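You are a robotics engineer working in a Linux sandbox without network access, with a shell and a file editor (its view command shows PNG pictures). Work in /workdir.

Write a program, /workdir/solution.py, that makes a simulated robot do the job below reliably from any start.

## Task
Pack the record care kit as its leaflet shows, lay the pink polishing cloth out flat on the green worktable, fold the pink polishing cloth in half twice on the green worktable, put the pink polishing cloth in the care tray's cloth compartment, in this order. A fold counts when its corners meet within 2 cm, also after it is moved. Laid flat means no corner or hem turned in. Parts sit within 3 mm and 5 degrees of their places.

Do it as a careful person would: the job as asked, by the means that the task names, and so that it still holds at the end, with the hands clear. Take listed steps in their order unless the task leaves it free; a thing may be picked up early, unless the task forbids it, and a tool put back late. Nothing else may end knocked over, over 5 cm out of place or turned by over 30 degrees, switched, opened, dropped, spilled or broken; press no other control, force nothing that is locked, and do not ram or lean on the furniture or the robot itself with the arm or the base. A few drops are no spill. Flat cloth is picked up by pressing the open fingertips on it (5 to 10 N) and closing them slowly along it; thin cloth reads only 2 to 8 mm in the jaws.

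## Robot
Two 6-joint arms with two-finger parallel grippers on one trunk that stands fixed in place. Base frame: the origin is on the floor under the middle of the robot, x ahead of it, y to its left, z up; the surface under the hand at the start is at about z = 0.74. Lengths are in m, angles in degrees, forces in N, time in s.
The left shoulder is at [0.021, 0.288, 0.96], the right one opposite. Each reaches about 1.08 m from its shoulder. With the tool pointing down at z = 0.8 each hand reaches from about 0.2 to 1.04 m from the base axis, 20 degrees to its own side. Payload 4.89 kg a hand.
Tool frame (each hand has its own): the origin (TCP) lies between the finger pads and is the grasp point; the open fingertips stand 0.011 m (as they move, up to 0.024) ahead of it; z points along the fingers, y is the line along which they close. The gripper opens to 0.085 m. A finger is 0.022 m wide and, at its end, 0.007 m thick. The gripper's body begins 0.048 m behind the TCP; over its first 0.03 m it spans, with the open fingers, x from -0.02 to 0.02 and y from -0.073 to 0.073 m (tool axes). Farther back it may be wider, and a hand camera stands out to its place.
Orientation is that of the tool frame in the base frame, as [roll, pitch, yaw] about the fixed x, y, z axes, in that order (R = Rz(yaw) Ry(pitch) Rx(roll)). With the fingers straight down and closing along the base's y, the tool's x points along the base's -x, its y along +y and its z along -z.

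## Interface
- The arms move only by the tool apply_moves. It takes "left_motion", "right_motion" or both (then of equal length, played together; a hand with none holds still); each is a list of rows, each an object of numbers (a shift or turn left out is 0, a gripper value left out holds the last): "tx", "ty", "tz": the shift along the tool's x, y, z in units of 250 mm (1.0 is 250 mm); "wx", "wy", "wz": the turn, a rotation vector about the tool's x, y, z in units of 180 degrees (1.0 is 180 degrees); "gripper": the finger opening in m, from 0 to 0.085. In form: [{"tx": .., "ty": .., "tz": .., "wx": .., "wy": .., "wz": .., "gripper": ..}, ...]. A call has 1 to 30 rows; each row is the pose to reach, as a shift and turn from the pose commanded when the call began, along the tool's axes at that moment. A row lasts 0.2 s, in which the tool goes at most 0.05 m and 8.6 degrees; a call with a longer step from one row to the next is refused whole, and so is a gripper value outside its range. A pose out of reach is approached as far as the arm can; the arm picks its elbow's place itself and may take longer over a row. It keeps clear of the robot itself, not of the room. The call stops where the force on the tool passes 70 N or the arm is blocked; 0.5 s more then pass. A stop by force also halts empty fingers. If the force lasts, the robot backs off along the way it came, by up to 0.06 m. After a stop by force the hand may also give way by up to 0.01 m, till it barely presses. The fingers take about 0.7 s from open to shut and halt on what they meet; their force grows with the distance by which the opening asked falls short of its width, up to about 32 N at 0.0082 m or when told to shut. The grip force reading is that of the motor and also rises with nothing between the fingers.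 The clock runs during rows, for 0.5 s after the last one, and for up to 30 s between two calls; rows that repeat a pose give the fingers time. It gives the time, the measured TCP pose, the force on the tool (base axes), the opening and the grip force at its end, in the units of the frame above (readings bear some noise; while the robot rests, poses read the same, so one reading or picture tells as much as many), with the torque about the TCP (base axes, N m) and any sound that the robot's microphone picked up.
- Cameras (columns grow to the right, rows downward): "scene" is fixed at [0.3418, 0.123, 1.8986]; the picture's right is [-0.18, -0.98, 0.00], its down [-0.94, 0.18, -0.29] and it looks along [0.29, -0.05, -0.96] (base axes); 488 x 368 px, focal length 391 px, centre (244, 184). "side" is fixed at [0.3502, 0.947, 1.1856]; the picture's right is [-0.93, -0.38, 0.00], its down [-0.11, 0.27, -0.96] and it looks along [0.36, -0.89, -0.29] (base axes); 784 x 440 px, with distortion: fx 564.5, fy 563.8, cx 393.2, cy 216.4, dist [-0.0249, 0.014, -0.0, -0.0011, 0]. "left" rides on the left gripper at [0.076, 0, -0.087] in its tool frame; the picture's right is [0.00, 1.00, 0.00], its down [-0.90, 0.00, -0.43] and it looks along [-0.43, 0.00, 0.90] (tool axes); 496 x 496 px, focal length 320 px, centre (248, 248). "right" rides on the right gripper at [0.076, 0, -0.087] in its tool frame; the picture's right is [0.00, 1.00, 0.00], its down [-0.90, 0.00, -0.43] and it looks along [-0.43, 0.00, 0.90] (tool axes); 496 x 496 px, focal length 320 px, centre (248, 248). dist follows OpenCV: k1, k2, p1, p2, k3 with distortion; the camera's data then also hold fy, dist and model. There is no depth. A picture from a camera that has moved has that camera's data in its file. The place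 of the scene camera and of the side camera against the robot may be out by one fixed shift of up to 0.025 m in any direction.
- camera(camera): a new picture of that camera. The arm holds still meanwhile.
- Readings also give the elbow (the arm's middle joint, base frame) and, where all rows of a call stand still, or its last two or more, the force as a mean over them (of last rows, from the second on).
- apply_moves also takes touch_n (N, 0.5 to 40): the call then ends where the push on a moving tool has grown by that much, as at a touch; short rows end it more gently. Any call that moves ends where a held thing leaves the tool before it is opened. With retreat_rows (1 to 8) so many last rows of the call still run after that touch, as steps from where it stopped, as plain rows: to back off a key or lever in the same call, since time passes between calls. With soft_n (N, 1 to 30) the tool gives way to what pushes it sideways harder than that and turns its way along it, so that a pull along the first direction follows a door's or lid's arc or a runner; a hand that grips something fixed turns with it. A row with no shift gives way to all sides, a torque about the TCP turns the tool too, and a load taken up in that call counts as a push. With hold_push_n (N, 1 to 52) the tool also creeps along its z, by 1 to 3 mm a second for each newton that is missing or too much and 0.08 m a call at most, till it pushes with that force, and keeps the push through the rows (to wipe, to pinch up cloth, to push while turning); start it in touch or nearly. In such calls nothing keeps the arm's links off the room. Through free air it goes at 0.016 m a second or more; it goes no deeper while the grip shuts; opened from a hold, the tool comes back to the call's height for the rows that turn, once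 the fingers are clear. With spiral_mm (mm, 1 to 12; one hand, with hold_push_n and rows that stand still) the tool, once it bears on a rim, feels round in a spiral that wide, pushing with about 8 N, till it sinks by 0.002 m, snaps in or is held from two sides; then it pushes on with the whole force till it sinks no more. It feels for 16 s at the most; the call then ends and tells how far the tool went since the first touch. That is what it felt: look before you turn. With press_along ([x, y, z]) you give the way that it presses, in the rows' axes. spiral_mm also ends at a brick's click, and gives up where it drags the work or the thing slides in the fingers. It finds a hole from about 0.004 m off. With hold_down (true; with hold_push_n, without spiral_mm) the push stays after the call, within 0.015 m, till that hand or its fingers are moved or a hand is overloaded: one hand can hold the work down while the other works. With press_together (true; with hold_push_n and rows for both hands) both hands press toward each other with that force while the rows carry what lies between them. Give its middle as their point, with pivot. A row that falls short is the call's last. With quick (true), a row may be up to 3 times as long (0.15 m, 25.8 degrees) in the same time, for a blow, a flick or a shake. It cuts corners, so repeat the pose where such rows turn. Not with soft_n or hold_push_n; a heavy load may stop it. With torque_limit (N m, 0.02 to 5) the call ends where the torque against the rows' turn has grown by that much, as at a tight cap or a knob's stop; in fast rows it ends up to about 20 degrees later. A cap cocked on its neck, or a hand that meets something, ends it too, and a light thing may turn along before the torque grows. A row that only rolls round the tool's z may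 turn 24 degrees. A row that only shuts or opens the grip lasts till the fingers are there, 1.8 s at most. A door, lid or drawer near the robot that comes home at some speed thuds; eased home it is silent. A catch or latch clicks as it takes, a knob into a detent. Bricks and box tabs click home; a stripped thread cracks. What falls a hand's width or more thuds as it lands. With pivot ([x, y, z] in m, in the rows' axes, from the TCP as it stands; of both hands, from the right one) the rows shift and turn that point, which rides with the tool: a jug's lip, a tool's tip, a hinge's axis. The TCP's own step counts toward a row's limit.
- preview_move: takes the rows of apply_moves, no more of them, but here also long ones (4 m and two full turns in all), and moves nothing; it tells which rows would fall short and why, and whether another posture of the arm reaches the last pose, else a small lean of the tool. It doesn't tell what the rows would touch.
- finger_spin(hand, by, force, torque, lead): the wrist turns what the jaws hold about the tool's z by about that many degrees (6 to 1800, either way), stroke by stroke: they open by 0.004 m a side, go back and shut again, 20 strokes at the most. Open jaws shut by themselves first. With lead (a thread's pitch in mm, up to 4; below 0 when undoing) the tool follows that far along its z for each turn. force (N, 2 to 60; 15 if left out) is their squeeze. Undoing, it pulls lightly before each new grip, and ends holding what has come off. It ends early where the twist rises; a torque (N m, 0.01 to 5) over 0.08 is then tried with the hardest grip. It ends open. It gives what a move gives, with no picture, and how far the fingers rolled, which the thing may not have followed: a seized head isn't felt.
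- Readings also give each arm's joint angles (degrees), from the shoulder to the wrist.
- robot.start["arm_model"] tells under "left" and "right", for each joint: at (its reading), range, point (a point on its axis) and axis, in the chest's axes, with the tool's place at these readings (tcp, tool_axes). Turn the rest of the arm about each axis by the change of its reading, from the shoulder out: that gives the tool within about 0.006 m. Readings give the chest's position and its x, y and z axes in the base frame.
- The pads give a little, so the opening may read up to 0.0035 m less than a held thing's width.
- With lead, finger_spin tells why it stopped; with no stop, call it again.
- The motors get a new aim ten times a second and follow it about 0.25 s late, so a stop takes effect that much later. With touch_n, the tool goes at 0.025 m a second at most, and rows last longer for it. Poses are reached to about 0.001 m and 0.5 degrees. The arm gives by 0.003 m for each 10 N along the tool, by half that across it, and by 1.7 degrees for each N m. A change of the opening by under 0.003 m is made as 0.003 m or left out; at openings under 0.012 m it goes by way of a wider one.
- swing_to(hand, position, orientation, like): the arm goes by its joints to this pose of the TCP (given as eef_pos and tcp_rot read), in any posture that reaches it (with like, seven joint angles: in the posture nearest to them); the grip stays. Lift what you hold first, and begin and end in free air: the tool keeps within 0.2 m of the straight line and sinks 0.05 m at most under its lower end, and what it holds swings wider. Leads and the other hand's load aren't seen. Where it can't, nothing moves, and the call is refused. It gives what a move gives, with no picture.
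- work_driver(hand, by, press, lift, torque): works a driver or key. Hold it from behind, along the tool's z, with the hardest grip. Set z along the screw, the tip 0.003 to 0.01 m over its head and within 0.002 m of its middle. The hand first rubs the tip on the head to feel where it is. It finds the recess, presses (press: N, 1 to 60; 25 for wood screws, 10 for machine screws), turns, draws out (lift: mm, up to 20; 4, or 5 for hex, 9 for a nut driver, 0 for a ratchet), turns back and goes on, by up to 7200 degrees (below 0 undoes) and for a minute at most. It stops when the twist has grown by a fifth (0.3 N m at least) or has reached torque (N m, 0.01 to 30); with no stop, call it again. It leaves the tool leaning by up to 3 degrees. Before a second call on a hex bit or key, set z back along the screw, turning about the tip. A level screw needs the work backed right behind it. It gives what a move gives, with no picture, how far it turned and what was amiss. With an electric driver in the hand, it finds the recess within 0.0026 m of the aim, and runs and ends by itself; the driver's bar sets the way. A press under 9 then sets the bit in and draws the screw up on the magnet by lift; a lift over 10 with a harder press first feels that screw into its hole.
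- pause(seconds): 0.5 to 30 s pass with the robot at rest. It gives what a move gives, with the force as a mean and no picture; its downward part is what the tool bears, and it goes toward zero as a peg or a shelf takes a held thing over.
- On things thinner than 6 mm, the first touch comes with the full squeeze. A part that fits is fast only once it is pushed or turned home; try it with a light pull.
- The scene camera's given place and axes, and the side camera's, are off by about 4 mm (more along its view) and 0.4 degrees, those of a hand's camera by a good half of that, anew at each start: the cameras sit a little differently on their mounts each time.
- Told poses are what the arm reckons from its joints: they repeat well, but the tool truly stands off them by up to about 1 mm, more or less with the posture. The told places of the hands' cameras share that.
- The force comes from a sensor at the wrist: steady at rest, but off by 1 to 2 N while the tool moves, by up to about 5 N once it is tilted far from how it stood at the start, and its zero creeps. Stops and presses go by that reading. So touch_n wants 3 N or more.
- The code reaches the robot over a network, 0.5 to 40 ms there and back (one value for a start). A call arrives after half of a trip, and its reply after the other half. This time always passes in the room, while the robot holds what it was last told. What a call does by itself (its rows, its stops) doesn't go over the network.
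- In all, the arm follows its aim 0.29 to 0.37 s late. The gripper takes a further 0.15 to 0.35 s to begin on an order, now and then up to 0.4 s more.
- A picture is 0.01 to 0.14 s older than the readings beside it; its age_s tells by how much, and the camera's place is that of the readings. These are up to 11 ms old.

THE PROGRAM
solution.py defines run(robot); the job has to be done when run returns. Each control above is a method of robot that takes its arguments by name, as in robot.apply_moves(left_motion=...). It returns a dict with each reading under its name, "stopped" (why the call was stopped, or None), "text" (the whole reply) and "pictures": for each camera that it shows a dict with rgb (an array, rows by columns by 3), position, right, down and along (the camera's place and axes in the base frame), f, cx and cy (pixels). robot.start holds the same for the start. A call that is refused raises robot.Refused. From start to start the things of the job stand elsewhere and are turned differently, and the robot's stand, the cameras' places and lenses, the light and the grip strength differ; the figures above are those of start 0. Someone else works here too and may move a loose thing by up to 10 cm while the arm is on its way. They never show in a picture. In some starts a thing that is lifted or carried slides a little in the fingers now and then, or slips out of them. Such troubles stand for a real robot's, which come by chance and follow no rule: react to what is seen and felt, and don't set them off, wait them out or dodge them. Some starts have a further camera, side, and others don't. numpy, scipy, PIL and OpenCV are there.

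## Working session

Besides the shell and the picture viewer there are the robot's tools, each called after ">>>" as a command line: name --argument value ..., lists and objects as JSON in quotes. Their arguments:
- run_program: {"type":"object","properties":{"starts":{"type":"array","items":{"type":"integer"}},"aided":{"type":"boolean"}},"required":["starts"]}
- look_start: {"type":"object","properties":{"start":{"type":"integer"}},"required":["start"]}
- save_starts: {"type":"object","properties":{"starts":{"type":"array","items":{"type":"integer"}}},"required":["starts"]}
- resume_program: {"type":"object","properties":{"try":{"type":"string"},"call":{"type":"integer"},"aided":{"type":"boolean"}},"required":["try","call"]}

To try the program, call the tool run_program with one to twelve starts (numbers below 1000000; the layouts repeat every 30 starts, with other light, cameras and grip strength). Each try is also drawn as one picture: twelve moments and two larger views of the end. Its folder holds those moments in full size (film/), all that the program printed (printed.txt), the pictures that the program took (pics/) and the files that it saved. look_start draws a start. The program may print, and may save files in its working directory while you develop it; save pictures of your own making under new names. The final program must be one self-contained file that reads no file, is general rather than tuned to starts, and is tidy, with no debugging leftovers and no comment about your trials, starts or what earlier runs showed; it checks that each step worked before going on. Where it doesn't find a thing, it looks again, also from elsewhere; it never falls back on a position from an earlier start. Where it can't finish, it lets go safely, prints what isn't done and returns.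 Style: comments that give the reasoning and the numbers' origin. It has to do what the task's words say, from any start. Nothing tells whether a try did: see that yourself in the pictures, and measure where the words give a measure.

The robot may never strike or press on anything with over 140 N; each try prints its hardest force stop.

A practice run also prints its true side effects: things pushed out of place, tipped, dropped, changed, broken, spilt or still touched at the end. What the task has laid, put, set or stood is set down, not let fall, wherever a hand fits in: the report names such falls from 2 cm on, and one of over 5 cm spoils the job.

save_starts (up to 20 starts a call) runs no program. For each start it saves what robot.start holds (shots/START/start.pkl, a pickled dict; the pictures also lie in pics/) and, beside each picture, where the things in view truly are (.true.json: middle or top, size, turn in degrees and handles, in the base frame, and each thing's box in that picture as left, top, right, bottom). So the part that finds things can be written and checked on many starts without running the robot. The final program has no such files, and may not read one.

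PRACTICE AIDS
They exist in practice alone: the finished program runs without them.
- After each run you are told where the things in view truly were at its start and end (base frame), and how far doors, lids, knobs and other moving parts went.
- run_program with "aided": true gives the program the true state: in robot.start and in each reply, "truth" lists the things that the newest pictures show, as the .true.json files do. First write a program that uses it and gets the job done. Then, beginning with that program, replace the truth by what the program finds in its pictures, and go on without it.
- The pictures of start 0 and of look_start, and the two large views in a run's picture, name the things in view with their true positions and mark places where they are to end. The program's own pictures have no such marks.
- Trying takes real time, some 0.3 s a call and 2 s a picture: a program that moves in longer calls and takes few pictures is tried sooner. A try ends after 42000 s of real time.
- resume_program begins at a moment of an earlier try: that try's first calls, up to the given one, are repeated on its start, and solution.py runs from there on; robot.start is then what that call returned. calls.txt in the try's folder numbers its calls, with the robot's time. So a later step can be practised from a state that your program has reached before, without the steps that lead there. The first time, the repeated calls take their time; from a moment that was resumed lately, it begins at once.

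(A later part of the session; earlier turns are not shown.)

View /tmp/m1.png

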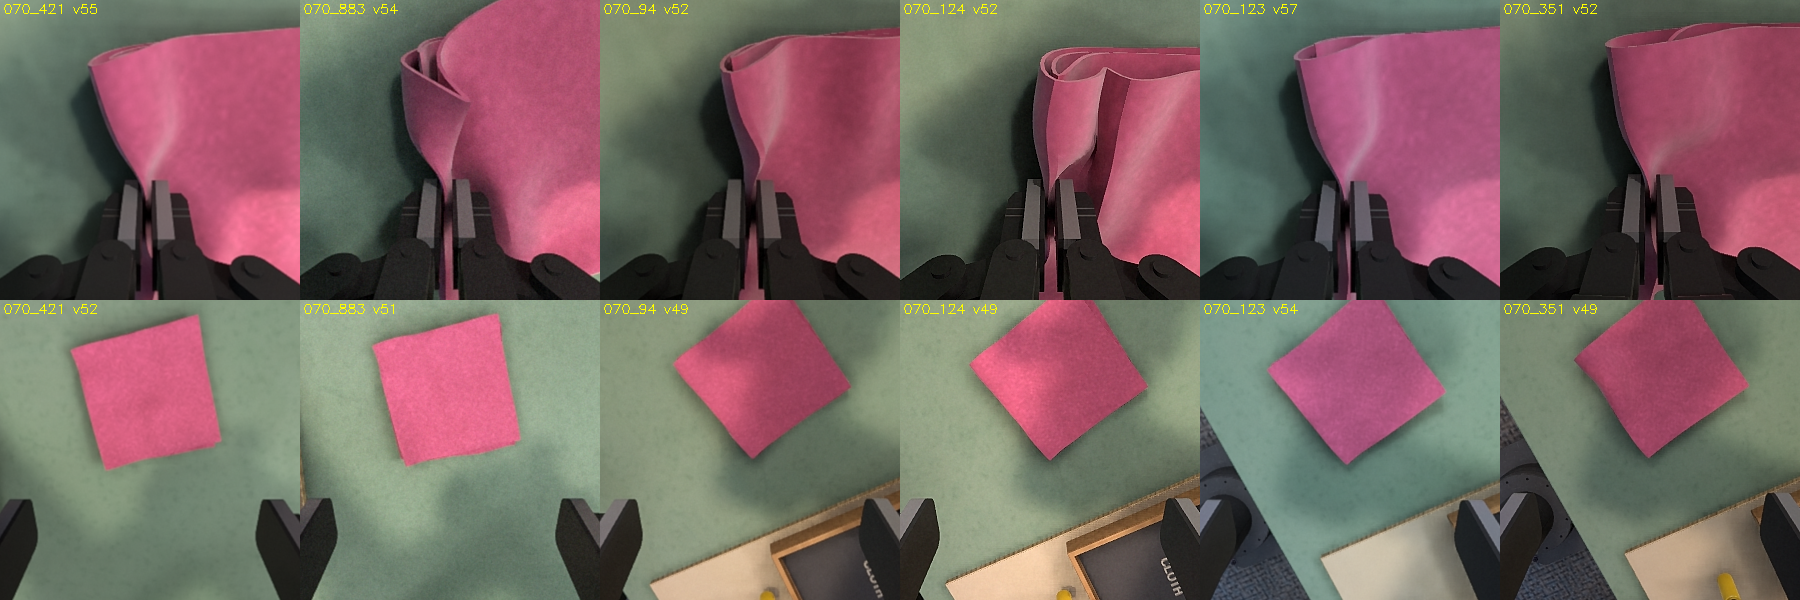

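View /tmp/m.png

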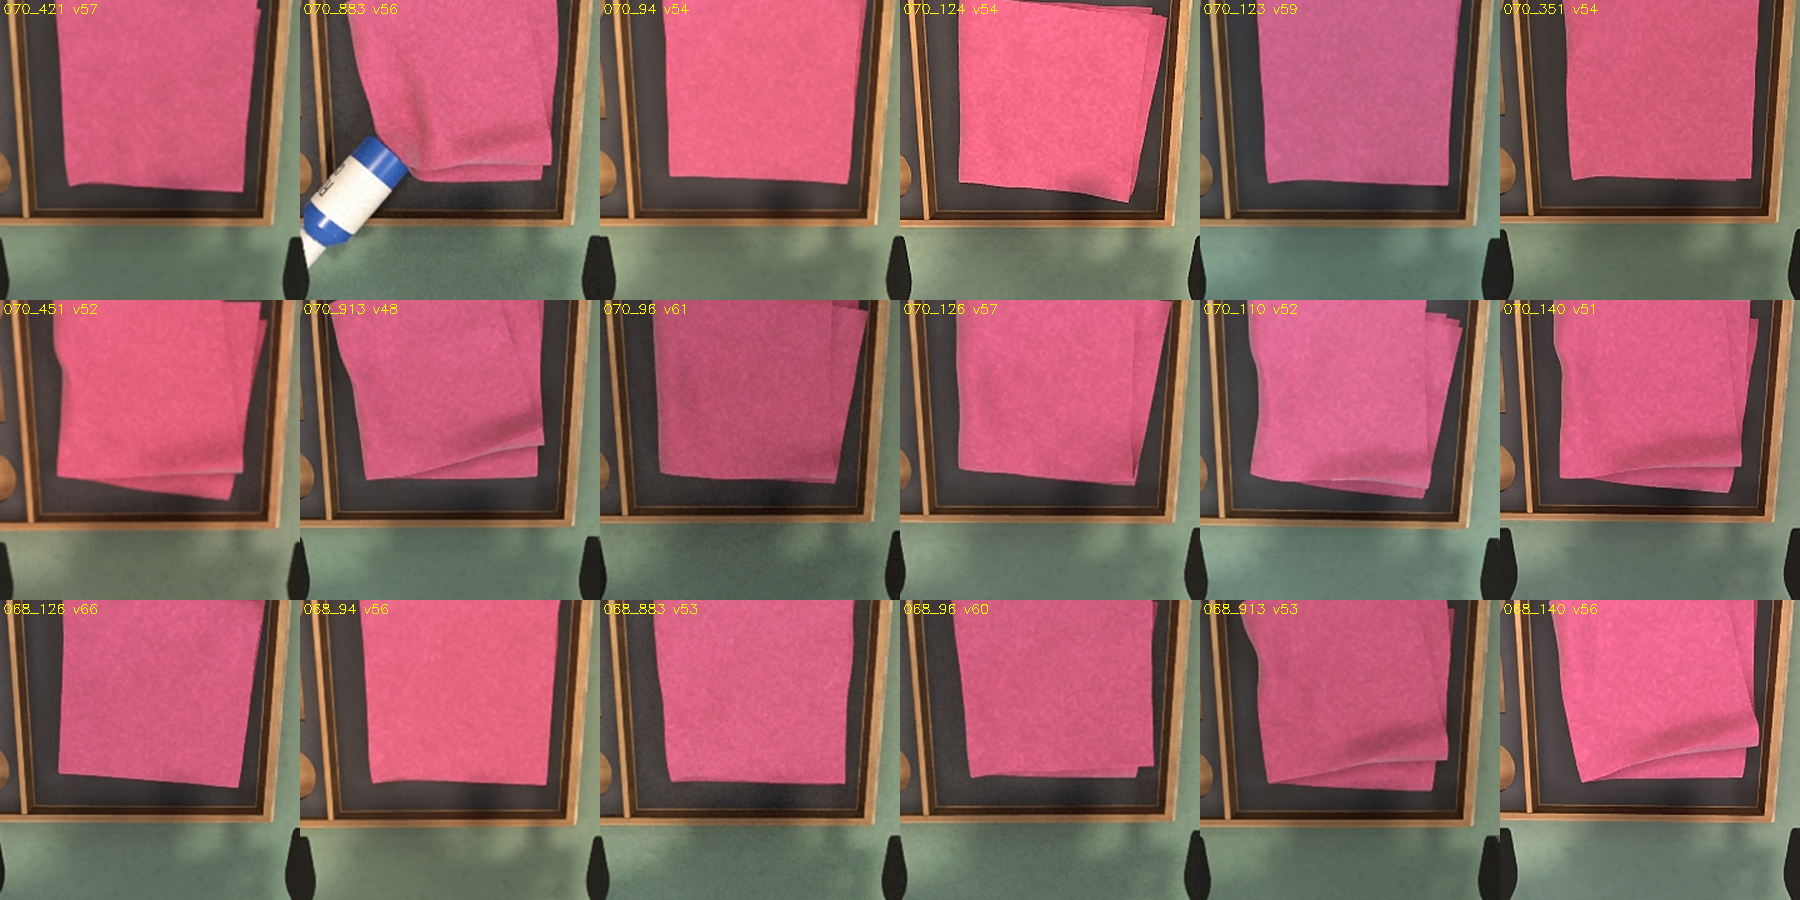

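```bash
cd /workdir && for r in 068 070; do for s in 421 451 883 913 94 124 96 126 110 140 123 351; do f=runs/${r}_start$s/log.txt; if grep -q "^R stowed" $f; then echo "$r $s $(sed -n '/^R free/,$p' $f | grep OUT | head -1 | cut -c1-70) $(grep '^R stowed' $f | sed 's/.*| err/err/')"; fi; done; done | sort -k15 -n | awk '{print $NF, $0}' | sort -n; grep -v "CLOTH\|OUT" runs/070_start883/log.txt | head -75 | cut -c1-190
```

```text
7 068 883   OUT sides [130. 134. 129. 131.] span [136. 137.] area 0.271  True 69 err 7 
9 070 351   OUT sides [133. 133. 131. 132.] span [135. 135.] area 0.268  True 74 err 9 
10 068 126   OUT sides [131. 135. 130. 133.] span [134. 136.] area 0.270  True 45 err 10 
11 070 94   OUT sides [132. 137. 131. 133.] span [137. 138.] area 0.274  True 50 err 11 
12 070 124   OUT sides [133. 139. 129. 126.] span [137. 140.] area 0.271  True 51 err 12 
13 068 94   OUT sides [135. 136. 130. 131.] span [136. 136.] area 0.271  True 50 err 13 
13 070 123   OUT sides [134. 132. 134. 133.] span [136. 137.] area 0.272  True 60 err 13 
13 070 421   OUT sides [137. 135. 131. 130.] span [138. 140.] area 0.274  True 61 err 13 
20 068 96   OUT sides [134. 133. 134. 129.] span [138. 140.] area 0.277  True 59 err 20 
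24 070 126   OUT sides [128. 142. 126. 130.] span [134. 142.] area 0.274  True 58 err 24 
28 070 96   OUT sides [129. 137. 128. 129.] span [135. 143.] area 0.276  True 46 err 28 
37 070 110   OUT sides [127. 143. 124. 128.] span [145. 147.] area 0.281  True 78 err 37 
38 070 883   OUT sides [ 94. 154. 120. 132.] span [140. 157.] area 0.280  True 57 err 38 
41 070 140   OUT sides [136. 132. 128. 128.] span [140. 154.] area 0.289  True 79 err 41 
43 068 110   OUT sides [119. 148. 120. 125.] span [145. 152.] area 0.288  True 66 err 43 
43 068 140   OUT sides [121. 161. 115. 129.] span [144. 160.] area 0.299  True 79 err 43 
44 070 451   OUT sides [140. 139. 125. 130.] span [145. 156.] area 0.293  True 61 err 44 
46 070 913   OUT sides [128. 136. 138. 125.] span [145. 153.] area 0.289  True 69 err 46 
48 068 913   OUT sides [123. 165. 117. 127.] span [144. 164.] area 0.302  True 69 err 48 
68 068 351   OUT sides [141. 143. 128. 123.] span [154. 167.] area 0.315  True 74 err 68 
69 068 123   OUT sides [131. 157. 128. 125.] span [161. 169.] area 0.311  True 62 err 69 
77 068 451   OUT sides [123. 162. 132. 121.] span [164. 172.] area 0.324  True 58 err 77 
82 068 421   OUT sides [122. 162. 131. 119.] span [164. 175.] area 0.322  True 74 err 82 
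 [1] apply 9 {'quick': True} real 3/3 t 2.5  ('l', [0.3993, 0.5997, 1.05], [-179.9, 0.0, -180.0], [0.3, 0.3, 0.1], 0.085) ('r', [0.574, -0.3402, 1.059], [180.0, -12.0, -180.0], [0.0, -1.1, 0
 [2] apply 2 {'quick': True} real 1/4 t 3.6  ('r', [0.574, -0.3403, 1.059], [180.0, -12.0, -180.0], [0.3, -1.1, 0.4], 0.085)
 [3] pic v001 right 
 [4] apply 4 {'quick': True} real 2/7 t 5.2  ('r', [0.5729, -0.1695, 1.0594], [180.0, -12.0, -180.0], [0.5, -1.1, 0.6], 0.085)
 [5] pic v002 right 
 [6] apply 4 {'quick': True} real 2/10 t 6.9  ('r', [0.5735, 0.0003, 1.0586], [180.0, -12.0, -180.0], [0.1, -0.7, 0.5], 0.085)
 [7] pic v003 right 
 [8] apply 7 {'quick': True} real 3/14 t 9.4  ('r', [0.6172, -0.3744, 0.9005], [-179.7, 0.0, 74.9], [0.4, 0.8, -0.2], 0.085)
 [9] pic v004 right 
 [10] apply 7 {'quick': True} real 2/16 t 11.6  ('r', [0.6675, -0.3364, 0.95], [179.9, -0.1, 179.9], [0.7, 0.0, 0.1], 0.085)
 [11] pic v005 right 
 [12] apply 7 {'quick': True} real 3/20 t 13.8  ('r', [0.6175, -0.2978, 0.89], [-179.5, -0.2, -74.6], [0.4, -0.2, 0.7], 0.085)
 [13] pic v006 right 
 [14] apply 7 {'quick': True} real 6/38 t 20.1  ('r', [0.4802, -0.1335, 0.9288], [-179.8, -12.2, 179.8], [0.4, -1.1, 0.2], 0.085)
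 [15] pic v007 right 
 [17] apply 6 {'quick': True} real 3/51 t 25.1  ('r', [0.3879, -0.105, 0.8131], [179.9, -0.1, 176.4], [0.4, 0.2, 0.6], 0.048)
 [18] pic v008 right 
 [19] apply 1  real 1/54 t 26.5  ('r', [0.3906, -0.1069, 0.8132], [179.9, -0.1, 176.4], [0.3, -0.3, 0.6], 0.0484)
 [20] apply 3 {'touch_n': 5} real 2/55 t 28.0  ('r', [0.3901, -0.1074, 0.7917], [179.9, -0.1, 176.4], [0.8, -0.3, 0.2], 0.048)
 [21] apply 1  real 4/59 t 30.1  ('r', [0.3901, -0.1074, 0.7919], [-179.9, 0.4, 176.4], [1.0, 0.4, 0.6], 0.0316)
 [22] apply 13  real 6/65 t 33.4  ('r', [0.6253, -0.3151, 0.8506], [179.9, 0.1, 179.9], [0.6, 0.1, -4.5], 0.0316)
 [23] pic v009 right 
 [24] apply 3  real 2/69 t 34.8  ('r', [0.6254, -0.3149, 0.8121], [179.9, 0.1, 179.9], [-0.3, -0.5, -3.9], 0.0316)
 [25] apply 6 {'touch_n': 4} real 4/73 t 36.9 stopped in row 6 (right hand): the force on the tool changed by as much as was asked; the commanded pose now lies on the row's line, as far alon
 [26] apply 1  real 2/75 t 38.2  ('r', [0.6263, -0.3153, 0.7981], [-179.8, -0.1, 179.9], [0.4, 0.1, 0.5], 0.0382)
 [27] apply 5  real 2/77 t 39.9  ('r', [0.6264, -0.3153, 0.8902], [-179.8, -0.1, 179.9], [0.7, -0.3, -0.2], 0.0382)
 [28] pic v010 right 
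 [29] apply 5 {'quick': True} real 2/80 t 41.7  ('r', [0.5814, -0.0252, 0.9296], [-179.9, -12.0, 180.0], [1.0, -1.2, 0.7], 0.0378)
 [30] pic v011 right 
 [32] apply 5 {'quick': True} real 2/85 t 44.3  ('r', [0.5155, 0.0211, 0.8692], [179.7, -0.1, -177.6], [1.1, -0.1, 0.2], 0.0519)
 [33] pic v012 right 
 [34] apply 1  real 1/87 t 45.5  ('r', [0.5162, 0.021, 0.8598], [179.9, 0.1, -177.6], [0.6, -0.2, 0.4], 0.0519)
 [35] apply 6 {'touch_n': 5} real 4/91 t 48.4  ('r', [0.5161, 0.021, 0.8049], [180.0, 0.2, -177.6], [1.0, -0.1, 0.5], 0.0519)
 [36] apply 1  real 4/95 t 50.5  ('r', [0.5161, 0.0209, 0.805], [180.0, 0.2, -177.6], [0.8, 0.1, 0.2], 0.0343)
 [37] apply 14  real 6/101 t 53.6 stopped in row 12 (right hand): the held thing left the tool; the commanded pose is now the measured one ('r', [0.664, -0.2616, 0.8585], [179.7, -0.1, -166.
 [38] apply 1  real 2/103 t 54.9  ('r', [0.664, -0.2616, 0.8585], [179.7, -0.1, -166.8], [0.1, 0.1, -0.1], 0.0425)
 [39] apply 4  real 2/104 t 56.4  ('r', [0.664, -0.2615, 0.9186], [179.7, -0.1, -166.8], [0.5, -0.2, -0.5], 0.0425)
 [40] apply 4 {'quick': True} real 2/106 t 57.9  ('r', [0.5915, -0.3913, 1.0587], [179.8, -11.9, -180.0], [0.1, -0.3, 0.1], 0.0425)
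 [41] pic v013 right 
 [42] apply 4 {'quick': True} real 2/109 t 59.4  ('r', [0.5913, -0.2204, 1.0591], [-179.9, -12.0, -179.9], [0.3, -1.4, 0.5], 0.0425)
 [43] pic v014 right 
 [44] apply 4 {'quick': True} real 2/111 t 61.0  ('r', [0.5916, -0.0511, 1.0588], [-179.9, -12.0, -179.9], [0.2, -1.2, 0.4], 0.0425)
 [45] pic v015 right 
 [46] apply 5 {'quick': True} real 5/120 t 65.8  ('r', [0.7856, -0.1929, 0.9286], [180.0, -12.1, -179.9], [0.1, -0.3, 0.5], 0.0425)
 [47] pic v016 right 
 [49] apply 8 {'quick': True} real 2/125 t 68.9  ('r', [0.7131, -0.2073, 0.8448], [179.8, -45.0, 115.5], [0.5, -1.2, 1.7], 0.0425)
 [50] pic v017 right 
 [51] apply 1  real 1/127 t 70.2  ('r', [0.7096, -0.2011, 0.8395], [-179.9, -44.5, 115.0], [0.6, -1.1, 1.0], 0.0425)
 [52] apply 9 {'touch_n': 5} real 5/132 t 74.0 stopped in row 9 (right hand): the force on the tool changed by as much as was asked; the commanded pose now lies on the row's line, as far alo
 [53] apply 1  real 2/135 t 74.9  ('r', [0.6892, -0.157, 0.789], [-179.9, -44.6, 115.1], [0.0, -0.8, 1.8], 0.0425)
 [54] apply 5  real 2/137 t 76.6  ('r', [0.7009, -0.1822, 0.8905], [-179.9, -44.6, 115.0], [0.3, -1.2, 0.5], 0.0425)
 [55] apply 6 {'quick': True} real 2/139 t 78.5  ('r', [0.7577, -0.1201, 0.9291], [180.0, -12.1, -179.9], [0.3, -0.3, 0.3], 0.0425)
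 [56] pic v018 right 
 [58] apply 8 {'quick': True} real 3/144 t 81.5  ('r', [0.713, -0.2083, 0.8458], [179.8, -45.1, 115.3], [-0.4, -0.9, 1.6], 0.0425)
 [59] pic v019 right 
 [60] apply 1  real 1/147 t 82.8  ('r', [0.7101, -0.2009, 0.8402], [-179.9, -43.5, 115.1], [-0.1, -0.4, 1.1], 0.0425)
 [61] apply 9 {'touch_n': 5} real 6/153 t 86.7 stopped in row 9 (right hand): the force on the tool changed by as much as was asked; the commanded pose now lies on the row's line, as far alo
 [62] apply 1  real 2/155 t 87.6  ('r', [0.6882, -0.1565, 0.7882], [-180.0, -43.5, 115.3], [-1.3, 0.4, 2.2], 0.0425)
 [63] apply 5  real 3/158 t 89.3  ('r', [0.7004, -0.1814, 0.8896], [-179.9, -43.4, 115.1], [0.5, -0.8, 1.0], 0.0425)
 [64] apply 6 {'quick': True} real 2/160 t 91.2  ('r', [0.6932, -0.1605, 0.929], [-179.8, -12.0, -179.8], [0.1, -0.6, 0.5], 0.0425)
 [65] pic v020 right 
 [67] apply 8 {'quick': True} real 3/166 t 94.2  ('r', [0.7138, -0.2074, 0.8443], [-179.9, -45.1, 115.5], [0.0, -0.9, 2.1], 0.0425)
 [68] pic v021 right 
 [69] apply 1  real 1/168 t 95.5  ('r', [0.7097, -0.2001, 0.8407], [179.7, -43.1, 115.4], [-0.2, -0.3, 1.2], 0.0425)
 [70] apply 8 {'touch_n': 5} real 5/173 t 99.3 stopped in row 8 (right hand): the force on the tool changed by as much as was asked; the commanded pose now lies on the row's line, as far alo
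 [71] apply 1  real 2/176 t 100.2  ('r', [0.6892, -0.1566, 0.7893], [179.6, -43.1, 115.4], [-0.6, -0.4, 2.5], 0.0425)
 [72] apply 5  real 2/178 t 101.9  ('r', [0.701, -0.1815, 0.8895], [179.7, -43.1, 115.3], [-0.3, -0.7, 1.2], 0.0425)
 [73] apply 6 {'quick': True} real 3/181 t 103.8  ('r', [0.4517, -0.3012, 1.021], [179.9, -0.1, -179.7], [1.1, -0.7, 0.1], 0.0425)
 [74] apply 8 {'quick': True} real 3/184 t 106.1  ('l', [0.5495, 0.1421, 1.0987], [179.9, -11.8, -89.9], [1.2, 1.4, 1.3], 0.085)
 [75] pic v022 left 
 [76] apply 4 {'quick': True} real 2/187 t 107.7  ('l', [0.7009, 0.2926, 1.0986], [179.9, -11.9, -89.9], [0.5, -0.1, 0.8], 0.085)
 [77] pic v023 left 
 [78] apply 4 {'quick': True} real 2/189 t 109.2  ('l', [0.6605, 0.5022, 1.0987], [-179.8, -12.1, -90.0], [0.9, 0.9, 1.1], 0.085)
 [79] pic v024 left 
SPOT [0.58  0.145] 0.94 [0.67, -0.23, 0.74]
```

```bash
cd /workdir && cat src/55_pack.py src/90_run.py
```

```text
# ------------------------------------------------------------------------------------------------
# Packing
# ------------------------------------------------------------------------------------------------

SQUEEZE = 0.008                     # asking for this much under a part's width gives the full grip
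RELEASE = 0.006                     # the jaws open by this much to let go between close neighbours
MOST_LEAN = 56.0                    # leaning further, the gripper's body would meet the table

# frame: the TCP's pose in the part's frame; aside: how far off centre the open jaws come down.
Grasp = collections.namedtuple("Grasp", "frame width aside merit")


def backed_off(frame, distance):
    return shifted(frame, -distance * frame[:3, 2])


def lean_of(rotation):
    """How far a tool's fingers point away from straight down."""
    return angle_between(rotation[:3, 2], -UP)


def standing_grasps(part):
    """From straight above, at the part's own grip.

    Higher up or off the middle only where room is short, and leaning only too near the robot's body.
    """
    sides = [(yaw, part.grip_width, 0.0) for yaw in range(0, 360, 15 if part.round else 180)]
    if not part.round:
        sides += [(yaw, width, shift) for yaw in (0, 180) for width, shift in
                  ((part.grip_width, part.size[0] / 4), (part.grip_width, -part.size[0] / 4))]
        sides += [(yaw, part.size[0], 0.0) for yaw in (90, 270) if part.size[0] < 0.07]
    for (yaw, width, shift), (rise, lean) in itertools.product(sides, ((0, 0), (0.005, 0), (0.003, 16), (0.003, -16))):
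        tips = pose([shift, 0, part.grip_height + rise], spin(UP, yaw) @ DOWN @ spin([0, 1, 0], lean))
        yield Grasp(backed_off(tips, fingertip(width)), width, 0.0,
                    -0.003 * ((rise > 0) + (shift != 0) + (width != part.grip_width)) - 0.02 * (lean != 0))


def tumbled_grasps(part, frame):
    """For a part that lies on its side or its top.

    Best is a hand that leans toward the part's top: a quarter turn about the closing line then stands
    the part up. Where there is no room for that, any grasp serves to move it to a free place.
    """
    axis, ground = frame[:3, 2], apply(frame, part.edge)[:, 2].min()
    if not part.round:
        lines = [line for line in frame[:3, :3].T if abs(line[2]) < 0.6]
    elif axis[2] < -0.7:
        lines = [frame[:3, :3] @ [*toward(yaw), 0] for yaw in range(0, 180, 30)]
    else:
        lines = [unit(np.cross(UP, axis))]
    rolls = part.round and axis[2] >= -0.7
    for line, side, lean, share in itertools.product(lines, (1, -1), (54, 45, 20, 0, -20, -45),
                                                     (0.42, 0.22, 0.62, 0.88) if rolls else (0.5,)):
        along = spin(line, lean) @ unit(line * line[2] - UP)
        hand = pose(apply(frame, UP * share * part.height),
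                    np.column_stack([np.cross(side * line, along), side * line, along]))
        rise = ground + 0.002 - apply(hand, hand_points(0.03)[:60, :] * [1, 0, 1])[:, 2].min()
        hand = backed_off(hand, max(rise, 0.0) / -along[2])
        skin = apply(inverse(hand) @ frame, part.skin)
        between = skin[(abs(skin[:, 0]) < 0.012) & (skin[:, 2] < 0.020)]
        if len(between) and np.ptp(between[:, 1]) < 0.075:
            grasp = inverse(frame) @ hand
            tilt = angle_between(next_attitude(frame[:3, :3], grasp)[:, 2], UP)
            merit = 1e-4 * (angle_between(axis, UP) - tilt) + 0.002 * hand[2, 0] - 0.004 * abs(share - 0.42)
            for aside in (0.0, 0.004, -0.004) if rolls else (0.0,):     # a cylinder rolls into the jaws
                yield Grasp(grasp, np.ptp(between[:, 1]), aside, merit - abs(aside))


def next_attitude(rotation, grasp):
    """The most upright way in which a part that is held like that can be set down squarely."""
    options = []
    for face in np.vstack([np.eye(3), -np.eye(3)]):
        if abs(face[2]) < 0.5:      # on its side: the one that is most nearly up, the jaws staying level
            face = unit(face - grasp[:3, 1] * (face @ grasp[:3, 1]) + 1e-6 * UP)
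        attitude = swing(rotation @ face, UP) @ rotation
        lean = lean_of(attitude @ grasp[:3, :3])
        options.append((lean > MOST_LEAN, round(-face[2]), lean, attitude))
    return min(options, key=lambda option: option[:3])[3]


class Packer:
    """Puts the parts in their pockets with the right hand."""

    def __init__(self, bench):
        self.bench, self.arms = bench, bench.arms
        self.part = None            # the part in the jaws,
        self.held = None            # its pose in the tool's frame,
        self.width = 0.0            # and its width between the pads

    def pack_all(self):
        bench, tries = self.bench, collections.Counter()
        while len(bench.packed) < len(KIT) or not self.all_seated():
            part = next(part for part in KIT if part not in bench.packed)
            tries[part] += 1
            if tries[part] > 12:
                raise GiveUp(f"the {part.name} could not be packed")
            self.pack(part, tries[part])

    def all_seated(self):
        """A last look at the whole kit; what isn't seated counts as loose again."""
        bench = self.bench
        middle = apply(bench.tray, [FOAM_BAY[0], 0, 0])
        doubted = list(bench.packed)
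        for offset in ([0.02, 0], [-0.03, 0.07], [0.07, -0.07]):
            view = bench.view_from("right", overlook(middle[:2] + offset, 0.27))
            bench.track_tray([view])
            doubted = [part for part in doubted if not bench.is_seated(part, [view])]
            if not doubted:
                return True
        for part in doubted:
            self.unpack(part)
        return False

    def unpack(self, part):
        self.bench.packed.remove(part)
        self.bench.loose[part] = self.bench.tray @ part.pocket

    def pack(self, part, attempt):
        """One go at a part. If anything is amiss it ends with the hand empty and up, for a new look."""
        if part not in self.bench.loose:
            self.bench.hunt(part)
        view = self.look_over(part, attempt)
        if view is None or not self.pick(part, view):
            return
        if not self.insert() and self.holding():
            self.set_down()
        if self.part is not None:       # it has slipped out, and is searched for in the next go
            self.let_go(self.width + RELEASE)

    def look_over(self, part, attempt):
        """A view of the part from above and a little aside, from a new side in each attempt.

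        None if the part has gone, or if it sits in its pocket after all.
        """
        bench = self.bench
        place = part.middle(bench.loose.pop(part))[:2]
        aside = 0.05 * toward(bearing(bench.tray[:2, 3] - place) + 100 * (attempt - 1))
        view = bench.view_from("right", overlook(place + aside, 0.29))
        bench.track_tray([view])
        if dist(place, apply(bench.tray, part.pocket[:3, 3])[:2]) < 0.01 and bench.is_seated(part, [view]):
            bench.packed.append(part)
            return None
        bench.loose.update(search_parts([part], [view], bench.tray, bench.places(), hints=[place]))
        bench.recheck([view])
        return view if part in bench.loose else None

    # Choosing the grasp

    def seats(self, part, grasp, width):
        """Tool poses that have the part in its pocket and room to let go, best first, each with its merit."""
        bench, options = self.bench, []
        points = hand_points(round(width + RELEASE, 3))
        middle = apply(bench.tray, [FOAM_BAY[0], 0, 0])
        for yaw in range(0, 360, 15 if part.round else 180):
            frame = bench.tray @ part.pocket @ pose(np.zeros(3), spin(UP, yaw)) @ grasp
            if self.arms.wrist_allows("right", frame) and lean_of(frame) < 20:
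                room = bench.clearance(apply(frame, points), part)
                merit = (min(room, 0.002)
                         - 0.004 * dist(apply(frame, CAMERA_IN_TOOL[:3, 3])[:2], middle[:2])   # a view of the tray
                         - 3e-6 * abs(self.arms.split("right", frame)[1])
                         - 0.002 * (not part.round and bool(part.marks) and yaw == 180))       # labels all one way
                if room > -0.0005:
                    options.append((merit, frame))
        return sorted(options, key=lambda option: -option[0])

    def choose_grasp(self, part, frame):
        """The best grasp that has room and is within reach, and the opening to come down with."""
        bench, options = self.bench, []
        standing = angle_between(frame[:3, 2], UP) < 50
        ground = apply(frame, part.edge)[:, 2].min()
        for grasp in standing_grasps(part) if standing else tumbled_grasps(part, frame):
            hand = frame @ grasp.frame @ pose([0, grasp.aside, 0])
            if not self.arms.wrist_allows("right", hand):
                continue
            merit = grasp.merit - 4e-6 * abs(self.arms.split("right", hand)[1])
            if standing and not part.round:
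                merit += max([seat[0] for seat in self.seats(part, grasp.frame, grasp.width)], default=-0.01)
            for play in (0.016, 0.011, 0.006):
                opening = round(min(grasp.width + play, WIDE_OPEN), 3)
                points = apply(hand, hand_points(opening))
                # The way in counts too: the fingertips pass all points behind their last place.
                points = np.vstack([points] + [points[:240] - back * hand[:3, 2] for back in (0.015, 0.03)])
                room = bench.clearance(points, part)
                if points[:, 2].min() > ground + 0.0005 and room > -0.001:
                    options.append((merit + min(room, play / 2) - 0.01 * (room < 0.001), hand, grasp, opening))
        for _, hand, grasp, opening in sorted(options, key=lambda option: -option[0])[:60]:
            if self.arms.can_reach(right=[at_height(hand, SAFE_Z), backed_off(hand, 0.04), hand]):
                return grasp, opening
        raise GiveUp(f"there is no room to take the {part.name}")

    # The moves

    def holding(self):
        """The pads give by up to 3.5 mm; empty, the jaws close by the whole squeeze."""
        left = "left the tool" in (self.arms.reply["stopped"] or "")
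        return not left and self.arms.gap("right") > self.width - 0.0055

    def let_go(self, opening):
        """Open and draw straight back, then up."""
        self.arms.set_grip(right=min(opening, WIDE_OPEN))
        self.part = None
        here = self.arms.aim["right"]
        back = backed_off(here, 0.04)
        self.arms.move(right=[backed_off(here, 0.015), back, at_height(back, max(SAFE_Z, back[2, 3] + 0.02))],
                       settle=1)

    def pick(self, part, far_view):
        """Take the part. False if the hand is still empty."""
        bench, arms = self.bench, self.arms
        for _ in range(3):
            frame = bench.loose[part]
            grasp, opening = self.choose_grasp(part, frame)
            # The last look is from just over the part, so that it can hardly have been moved since.
            proud = -apply(inverse(grasp.frame), part.edge)[:, 2].min() + fingertip(opening)
            hover = backed_off(frame @ grasp.frame, proud + 0.014)
            here = arms.aim["right"]
            level = max(SAFE_Z, hover[2, 3])
            arms.travel(grip={"right": opening},
                        right=[at_height(here, max(level, here[2, 3])), at_height(hover, level), hover])
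            found = self.confirm(part, frame, far_view, bench.look("right"))
            if found is None:
                return False
            if dist(found[:3, 3], frame[:3, 3]) < 0.012 and turn_between(found, frame) < 12:
                break
        else:
            return False
        hand = found @ grasp.frame @ pose([0, grasp.aside, 0])
        arms.move(right=backed_off(hand, proud + 0.005))
        arrived = arms.move(right=hand, step=0.01, options={"touch_n": 5})
        if arrived or dist(arms.pose("right")[:3, 3], hand[:3, 3]) < 0.003:
            self.width = grasp.width
            arms.set_grip(right=self.width - SQUEEZE)
            if self.holding() and arms.gap("right") < self.width + 0.004:
                # The jaws centre the part between them; along the pads it stays where it was.
                miss = apply(inverse(arms.pose("right")), hand[:3, 3]) * [1, 0, 1]
                self.part, self.held = part, pose(miss) @ inverse(grasp.frame)
                del bench.loose[part]
                return True
        self.let_go(opening)
        return False

    def confirm(self, part, frame, far_view, view):
        """The part's pose from both views; None if the near one doesn't show it there any more."""
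        bench = self.bench
        _, alone = fit_at(part, part.middle(frame), [view], bench.tray)
        _, found = fit_part(part, [frame, alone], [far_view, view], grounds_at(frame[:3, 3], bench.tray))
        score, score_alone = (likeness(part, fit, [view])[0] for fit in (found, alone))
        if score < max(DOUBTFUL, score_alone - 0.4):
            bench.loose[part] = alone
            return None
        if part.round:
            found[:3, :3] = swing(frame[:3, 2], found[:3, 2]) @ frame[:3, :3]
        bench.loose[part] = found
        return found

    def carry(self, goal):
        """Take the part to over its goal, as low as it safely goes, as one does with what could drop."""
        arms, start = self.arms, self.arms.aim["right"]
        points = np.vstack([hand_points(round(self.width, 3))[::3], apply(self.held, self.part.edge[::2])])
        line = [start] + arms.line("right", start, goal, arms.rows_needed("right", start, goal, 0.035, 7.5))
        for foot in np.arange(TRAY_TOP + 0.02, 0.92, 0.005):
            way = [shifted(frame, UP * (foot - apply(frame, points)[:, 2].min())) for frame in line]
            if (way[0][2, 3] > start[2, 3] - 0.02
                    and self.bench.clearance(np.vstack([apply(frame, points) for frame in way])) > 0.012):
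                break
        first = at_height(start, min(way[0][2, 3], start[2, 3] + 0.01))
        return arms.move(right=[first, *way], settle=1) and self.holding()

    def look_at_held(self, view):
        """Bring the part's pose in the jaws up to date: it may have slid along the pads or turned on them."""
        part, hand = self.part, self.arms.pose("right")
        kept = refine(part, hand @ self.held, [view], (0, 1), (4, 3, 2))
        shifts = square_of_shifts(0.016, 0.002)[:, [0, 2, 1]] @ hand[:3, :3].T
        turned = [hand @ pose(np.zeros(3), spin([0, 1, 0], angle)) @ self.held for angle in range(-24, 25, 6)]
        slid = max((refine(part, frame, [view], reaches=(4, 3, 2)) for _, frame in slide(part, turned, [view], shifts)[:3]),
                   key=lambda frame: likeness(part, frame, [view])[0])
        if likeness(part, slid, [view])[0] > likeness(part, kept, [view])[0] + 0.25:
            self.held = inverse(hand) @ slid
        elif dist(kept[:3, 3], (hand @ self.held)[:3, 3]) < 0.002:
            self.held = inverse(hand) @ kept

    def insert(self):
        """Put the held part in its pocket and let go. False if it is still held, or lost on the way."""
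        bench, arms, part = self.bench, self.arms, self.part
        for _ in range(4):
            seats = self.seats(part, inverse(self.held), self.width)
            if not seats or not self.carry(seats[0][1]):
                return False
            home = inverse(bench.tray) @ seats[0][1] @ self.held
            view = bench.look("right")
            self.look_at_held(view)
            if not bench.track_tray([view], [(part, arms.pose("right") @ self.held)]):
                return False
            goal = bench.tray @ home @ inverse(self.held)
            if dist(goal[:2, 3], arms.aim["right"][:2, 3]) < 0.006 and turn_between(goal, arms.aim["right"]) < 5:
                break
        else:
            return False

        def standing_proud():
            return arms.pose("right")[2, 3] - goal[2, 3]

        way = [at_height(goal, arms.aim["right"][2, 3]), shifted(goal, UP * (POCKET_DEPTH + 0.004))]
        if not (arms.move(right=way, step=0.02) and self.holding()):
            return False
        arms.move(right=shifted(goal, -UP * 0.0005), step=0.0025, options={"touch_n": 4})
        # A part that has entered only needs pushing on; feeling round would drag the light tray about.
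        if 0.0015 < standing_proud() < POCKET_DEPTH - 0.0015 and self.holding():
            arms.move(right=at_height(arms.aim["right"], goal[2, 3] - 0.0005), step=0.002, options={"touch_n": 7})
        if standing_proud() > 0.003 and self.holding():
            arms.play({"right": [arms.aim["right"]] * 3}, hold_push_n=8, spiral_mm=4)
        if standing_proud() > 0.003 and self.holding():
            arms.move(right=shifted(arms.aim["right"], UP * 0.025), step=0.015)
            return False
        self.let_go(self.width + RELEASE)
        view = bench.look("right")
        bench.packed.append(part)
        bench.track_tray([view])
        if not bench.is_seated(part, [view]):
            self.unpack(part)
        return True

    def free_spots(self):
        """Flat, bare places for the held part, as (x, y, ground): near ones with room all round first."""
        here, part = self.arms.aim["right"][:2, 3], self.part
        plan, spots = Plan(here - 0.35, here + 0.35, 0.005), []
        reach = np.hypot(part.radius, part.height / 4)
        for name, ground in (("table", TABLE_Z), ("board", BOARD_Z)):
            bare = np.any([seen & (odds > 0.5) for odds, seen in
                           (plan.straighten(view, view.odds(name), ground) for view in self.bench.wide_views)], 0)
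            room = ndimage.distance_transform_edt(np.pad(bare, 1))[1:-1:3, 1:-1:3] * plan.cell - reach
            spots += [(dist(place, here) - 4 * min(free, 0.04), np.array([*place, ground]))
                      for place, free in zip(plan.points[::3, ::3][room > 0.008], room[room > 0.008])]
        return [spot for _, spot in sorted(spots, key=lambda spot: spot[0])]

    def set_down(self):
        """Set the held part on a free place, as upright as the grasp allows, to be taken afresh."""
        bench, arms, part = self.bench, self.arms, self.part
        attitude = next_attitude((arms.aim["right"] @ self.held)[:3, :3], inverse(self.held))
        yaws = [0, 45, -45, 90, -90, 135, -135, 180]
        if attitude[2, 2] < 0.7:        # lying, its top should point away from the robot for the next grasp
            yaws.sort(key=lambda yaw: abs(wrap(bearing(attitude[:, 2]) + yaw)))
        opening = min(self.width + 0.015, WIDE_OPEN)
        points = np.vstack([hand_points(round(opening, 3)), apply(self.held, part.edge)])
        for spot, yaw in itertools.product(self.free_spots()[:400:3], yaws):
            frame = resting(part, spot, spin(UP, yaw) @ attitude, spot[2])
            goal = frame @ inverse(self.held)
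            if (arms.wrist_allows("right", goal) and bench.clearance(apply(goal, points)) > 0.02
                    and arms.can_reach(right=[shifted(arms.aim["right"], UP * 0.05), shifted(goal, UP * 0.05), goal])):
                break
        else:
            raise GiveUp(f"there is no free place to set down the {part.name}")
        if self.carry(goal):
            arms.move(right=shifted(goal, UP * 0.016), step=0.02)
            arms.move(right=shifted(goal, -UP * 0.012), step=0.003, options={"touch_n": 3.5})
            self.let_go(opening)
            bench.loose[part] = frame

# ------------------------------------------------------------------------------------------------
# The job
# ------------------------------------------------------------------------------------------------

def stand_clear(packer, folder):
    """Set down whatever is held, and take both hands up."""
    if packer.part is not None and packer.holding():
        try:
            packer.set_down()
        except GiveUp:
            # With no free place for it, the part goes down where the hand is.
            packer.arms.move(right=at_height(packer.arms.aim["right"], TABLE_Z), step=0.005, options={"touch_n": 4})
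            packer.let_go(packer.width + RELEASE)
    holding = [hand for hand in HANDS if folder.holds(hand)]
    if holding and folder.bare is not None:
        folder.let_go(*holding)
    folder.rise()


def run(robot):
    bench = Bench(robot)
    packer, folder = Packer(bench), Folder(bench)
    undone = ["packing the kit", "laying the cloth flat, folding it and stowing it"]
    try:
        bench.take_stock()
        packer.pack_all()
        undone.pop(0)
        folder.finish()
        undone = ["the last check of the kit"]
        packer.pack_all()
        print("The kit is packed, and the cloth lies folded twice in its compartment.")
    except (GiveUp, robot.Refused) as trouble:
        print(f"Stopped, because {trouble}. Not done: {'; '.join(undone)}.")
    stand_clear(packer, folder)
```

```bash
cd /workdir && cat src/60_outline.py && cat dev/util.py | head -60
```

```text
# ------------------------------------------------------------------------------------------------
# Seeing the cloth
# ------------------------------------------------------------------------------------------------

CLOTH_SIDE = 0.255

# A pointed place of the outline: where its flanks meet, its bisector (pointing off the cloth), its angle,
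# the chance that it is one of the cloth's four own corners, and how far round the outline it lies.
Corner = collections.namedtuple("Corner", "tip out angle chance run")


def left_of(vector):
    return np.stack([-vector[..., 1], vector[..., 0]], -1)


def pink_in(view):
    red, green, blue = np.moveaxis(view.smooth + 10, -1, 0)
    return (red > 1.3 * green) & (blue > 0.95 * green) & (red > 1.15 * blue) & (view.clear > 0)


class Outline:
    """The outline of the pink cloth in a view, as points 1 mm apart, anticlockwise on a level plane.

    The cloth is plain, and neither hems nor layers show on it, so all is read from this outline.
    """

    def __init__(self, view, pixels, z):
        self.view, self.z = view, z
        points = view.on_plane(pixels, z)[:, :2]
        self.area = cv2.contourArea(points.astype(np.float32), oriented=True)
        order = slice(None, None, 1 if self.area > 0 else -1)
        points, self.area = points[order], abs(self.area)
        real = view.sample(cv2.erode(view.clear, np.ones((7, 7)), borderValue=0), pixels[order]) > 0.99
        points = ndimage.gaussian_filter1d(points, 1.0, axis=0, mode="wrap")
        run = np.concatenate([[0], np.cumsum(dist(points[1:], points[:-1]))])
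        marks = np.arange(0, run[-1], 0.001)
        self.points = np.column_stack([np.interp(marks, run, values) for values in points.T])
        self.real = np.interp(marks, run, real) > 0.99      # false along the fingers and the picture's border
        self.middle = (self.points.min(0) + self.points.max(0)) / 2

    @classmethod
    def find(cls, view, z=TABLE_Z + 0.002):
        """The largest pink patch in the view, or None. The kit's red and purple parts are far smaller."""
        pink = ndimage.binary_opening(ndimage.binary_fill_holes(pink_in(view)), iterations=1)
        borders, _ = cv2.findContours(pink.astype(np.uint8), cv2.RETR_EXTERNAL, cv2.CHAIN_APPROX_NONE)
        outlines = [cls(view, border[:, 0].astype(float), z) for border in borders if len(border) > 100]
        return max((outline for outline in outlines if outline.area > 0.003), key=lambda o: o.area, default=None)

    def flank(self, index, way):
        """The 30 mm that leave that point: their middle, their direction, and two signs of a fold there.

        A hem lies flat. A fold is round, so its rim has another sheen than the rest and shades the table.
        """
        points = self.points.take(index + way * np.arange(5, 30), 0, mode="wrap")
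        middle = points.mean(0)
        direction = np.linalg.svd(points - middle, full_matrices=False)[2][0]
        direction *= np.sign(direction @ (points[-1] - points[0]))

        def colour(first, last):
            strip = points[3:, None] + way * left_of(direction) * np.arange(first, last + 1)[:, None] / 1000
            pixels = self.view.project(np.insert(strip, 2, self.z, axis=2))
            return np.log(self.view.sample(self.view.smooth, pixels) + 10).mean(1)

        sheen = abs(np.median((colour(3, 5) - colour(10, 16)) @ [1, -1, 0]))
        return middle, direction, sheen, np.median((colour(-22, -14) - colour(-6, -3)).mean(1))

    def corners(self):
        """The pointed places of the outline."""
        back, ahead = (unit(np.roll(self.points, shift, 0) - self.points) for shift in (18, -18))
        bend = np.degrees(np.arctan2((left_of(-back) * ahead).sum(1), (-back * ahead).sum(1)))
        seen = ndimage.minimum_filter1d(self.real, 41, mode="wrap")
        found = []
        for index in np.flatnonzero((bend == ndimage.maximum_filter1d(bend, 31, mode="wrap")) & (bend > 35) & seen):
            (p, q), (a, b), sheens, shades = zip(self.flank(index, -1), self.flank(index, 1))
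            angle, out = angle_between(a, b), -unit(a + b)
            near = self.points.take(index + np.arange(-10, 11), 0, mode="wrap")
            tip = near[(near @ out).argmax()]
            if 30 < angle < 150:
                crossing = p + a * ((q - p) @ left_of(b)) / (a @ left_of(b))
                tip = crossing if dist(crossing, tip) < 0.005 else tip
            # Where a fold ends in a hem the angle is 90 degrees or more, so the sharper, the likelier a corner.
            # The weights are a logistic fit to some 700 labelled points.
            odds = np.exp(1.65 - 0.037 * max(angle, 60) - 0.79 * np.log(max(sheens) + 0.01) - 4.7 * max(max(shades), 0))
            found.append(Corner(tip, out, angle, odds / (1 + odds), index / 1000))
        return found

    def between(self, a, b):
        """The shorter way along the outline from one corner to another."""
        return abs(wrap(a.run - b.run, len(self.points) / 1000))

    def quad(self):
        """The four outermost points, anticlockwise, for a cloth that lies as a rectangle."""
        box = cv2.boxPoints(cv2.minAreaRect((1000 * self.points).astype(np.float32)))
        outward = toward(bearing(box[1] - box[0]) + 45 + 90 * np.arange(4)).T
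        tips = self.points[(self.points @ outward.T).argmax(0)]
        return tips + 0.0015 * outward       # blur rounds off that much

    def tip(self, out):
        """That one of these four which points that way."""
        return self.quad()[(self.quad() @ out).argmax()]

    def axis(self, near):
        """The direction of that pair of its sides which runs nearest to the given one."""
        sides = np.roll(self.quad(), -1, 0) - self.quad()
        ways = unit([sides[0] - sides[2], sides[1] - sides[3], sides[2] - sides[0], sides[3] - sides[1]])
        return ways[(ways @ near).argmax()]

    def edge(self, out):
        """The middle of the side that faces that way: its outermost point within a finger's width.

        A rolled corner or a ripple shortens the side at one end, so the middle is taken from the nearest
        chord behind it that has the cloth's full length.
        """
        outward, along = self.points @ out, self.points @ left_of(out)
        chords = {depth: along[abs(outward.max() - outward - depth) < 0.003] for depth in np.arange(0.02, 0.11, 0.01)}
        depth = min((depth for depth in chords if len(chords[depth])),
                    key=lambda depth: abs(np.ptp(chords[depth]) - CLOTH_SIDE) + 0.03 * depth)
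        middle = (chords[depth].min() + chords[depth].max()) / 2
        return middle * left_of(out) + out * outward[abs(along - middle) < 0.011].max()

    def prong(self, near):
        """What sticks out farthest across a heap's length, on the side that is nearer to that point."""
        middle = self.points.mean(0)
        across = np.linalg.svd(self.points - middle, full_matrices=False)[2][1]
        across *= np.sign(across @ (near - middle))
        tip = self.points[(self.points @ across).argmax()]
        return min(self.corners() + [None], key=lambda corner: dist(corner.tip, tip) if corner else 0.02) \
            or Corner(tip, across, 180, 0.0, 0.0)

    def spans(self):
        """Its extent along its two axes, the smaller first."""
        return np.sort([np.ptp(self.points @ self.axis(way)) for way in np.eye(2)])

    def sides(self):
        return dist(self.quad(), np.roll(self.quad(), -1, 0))


import pickle,glob,sys,numpy as np,cv2
def load(f):
    d=pickle.load(open(f,'rb')); d['pic']['rgb']=cv2.imdecode(d['pic']['rgb'],1); return d
def views(run): return [load(f) for f in sorted(glob.glob(f'/workdir/runs/{run}/v*.pkl'))]
def sheet(ims,cols,path='/tmp/m.png',scale=1.0,labels=None):
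    h=max(i.shape[0] for i in ims); w=max(i.shape[1] for i in ims); rows=-(-len(ims)//cols)
    out=np.zeros((rows*h,cols*w,3),'u1')
    for k,i in enumerate(ims):
        i=np.ascontiguousarray(i if i.ndim==3 else np.dstack([i]*3)).astype('u1').copy()
        if labels: cv2.putText(i,str(labels[k]),(3,13),0,.45,(255,255,0),1)
        out[k//cols*h:k//cols*h+i.shape[0],k%cols*w:k%cols*w+i.shape[1]]=i
    if scale!=1: out=cv2.resize(out,None,fx=scale,fy=scale,interpolation=cv2.INTER_AREA if scale<1 else cv2.INTER_CUBIC)
    cv2.imwrite(path,out[...,::-1])
```

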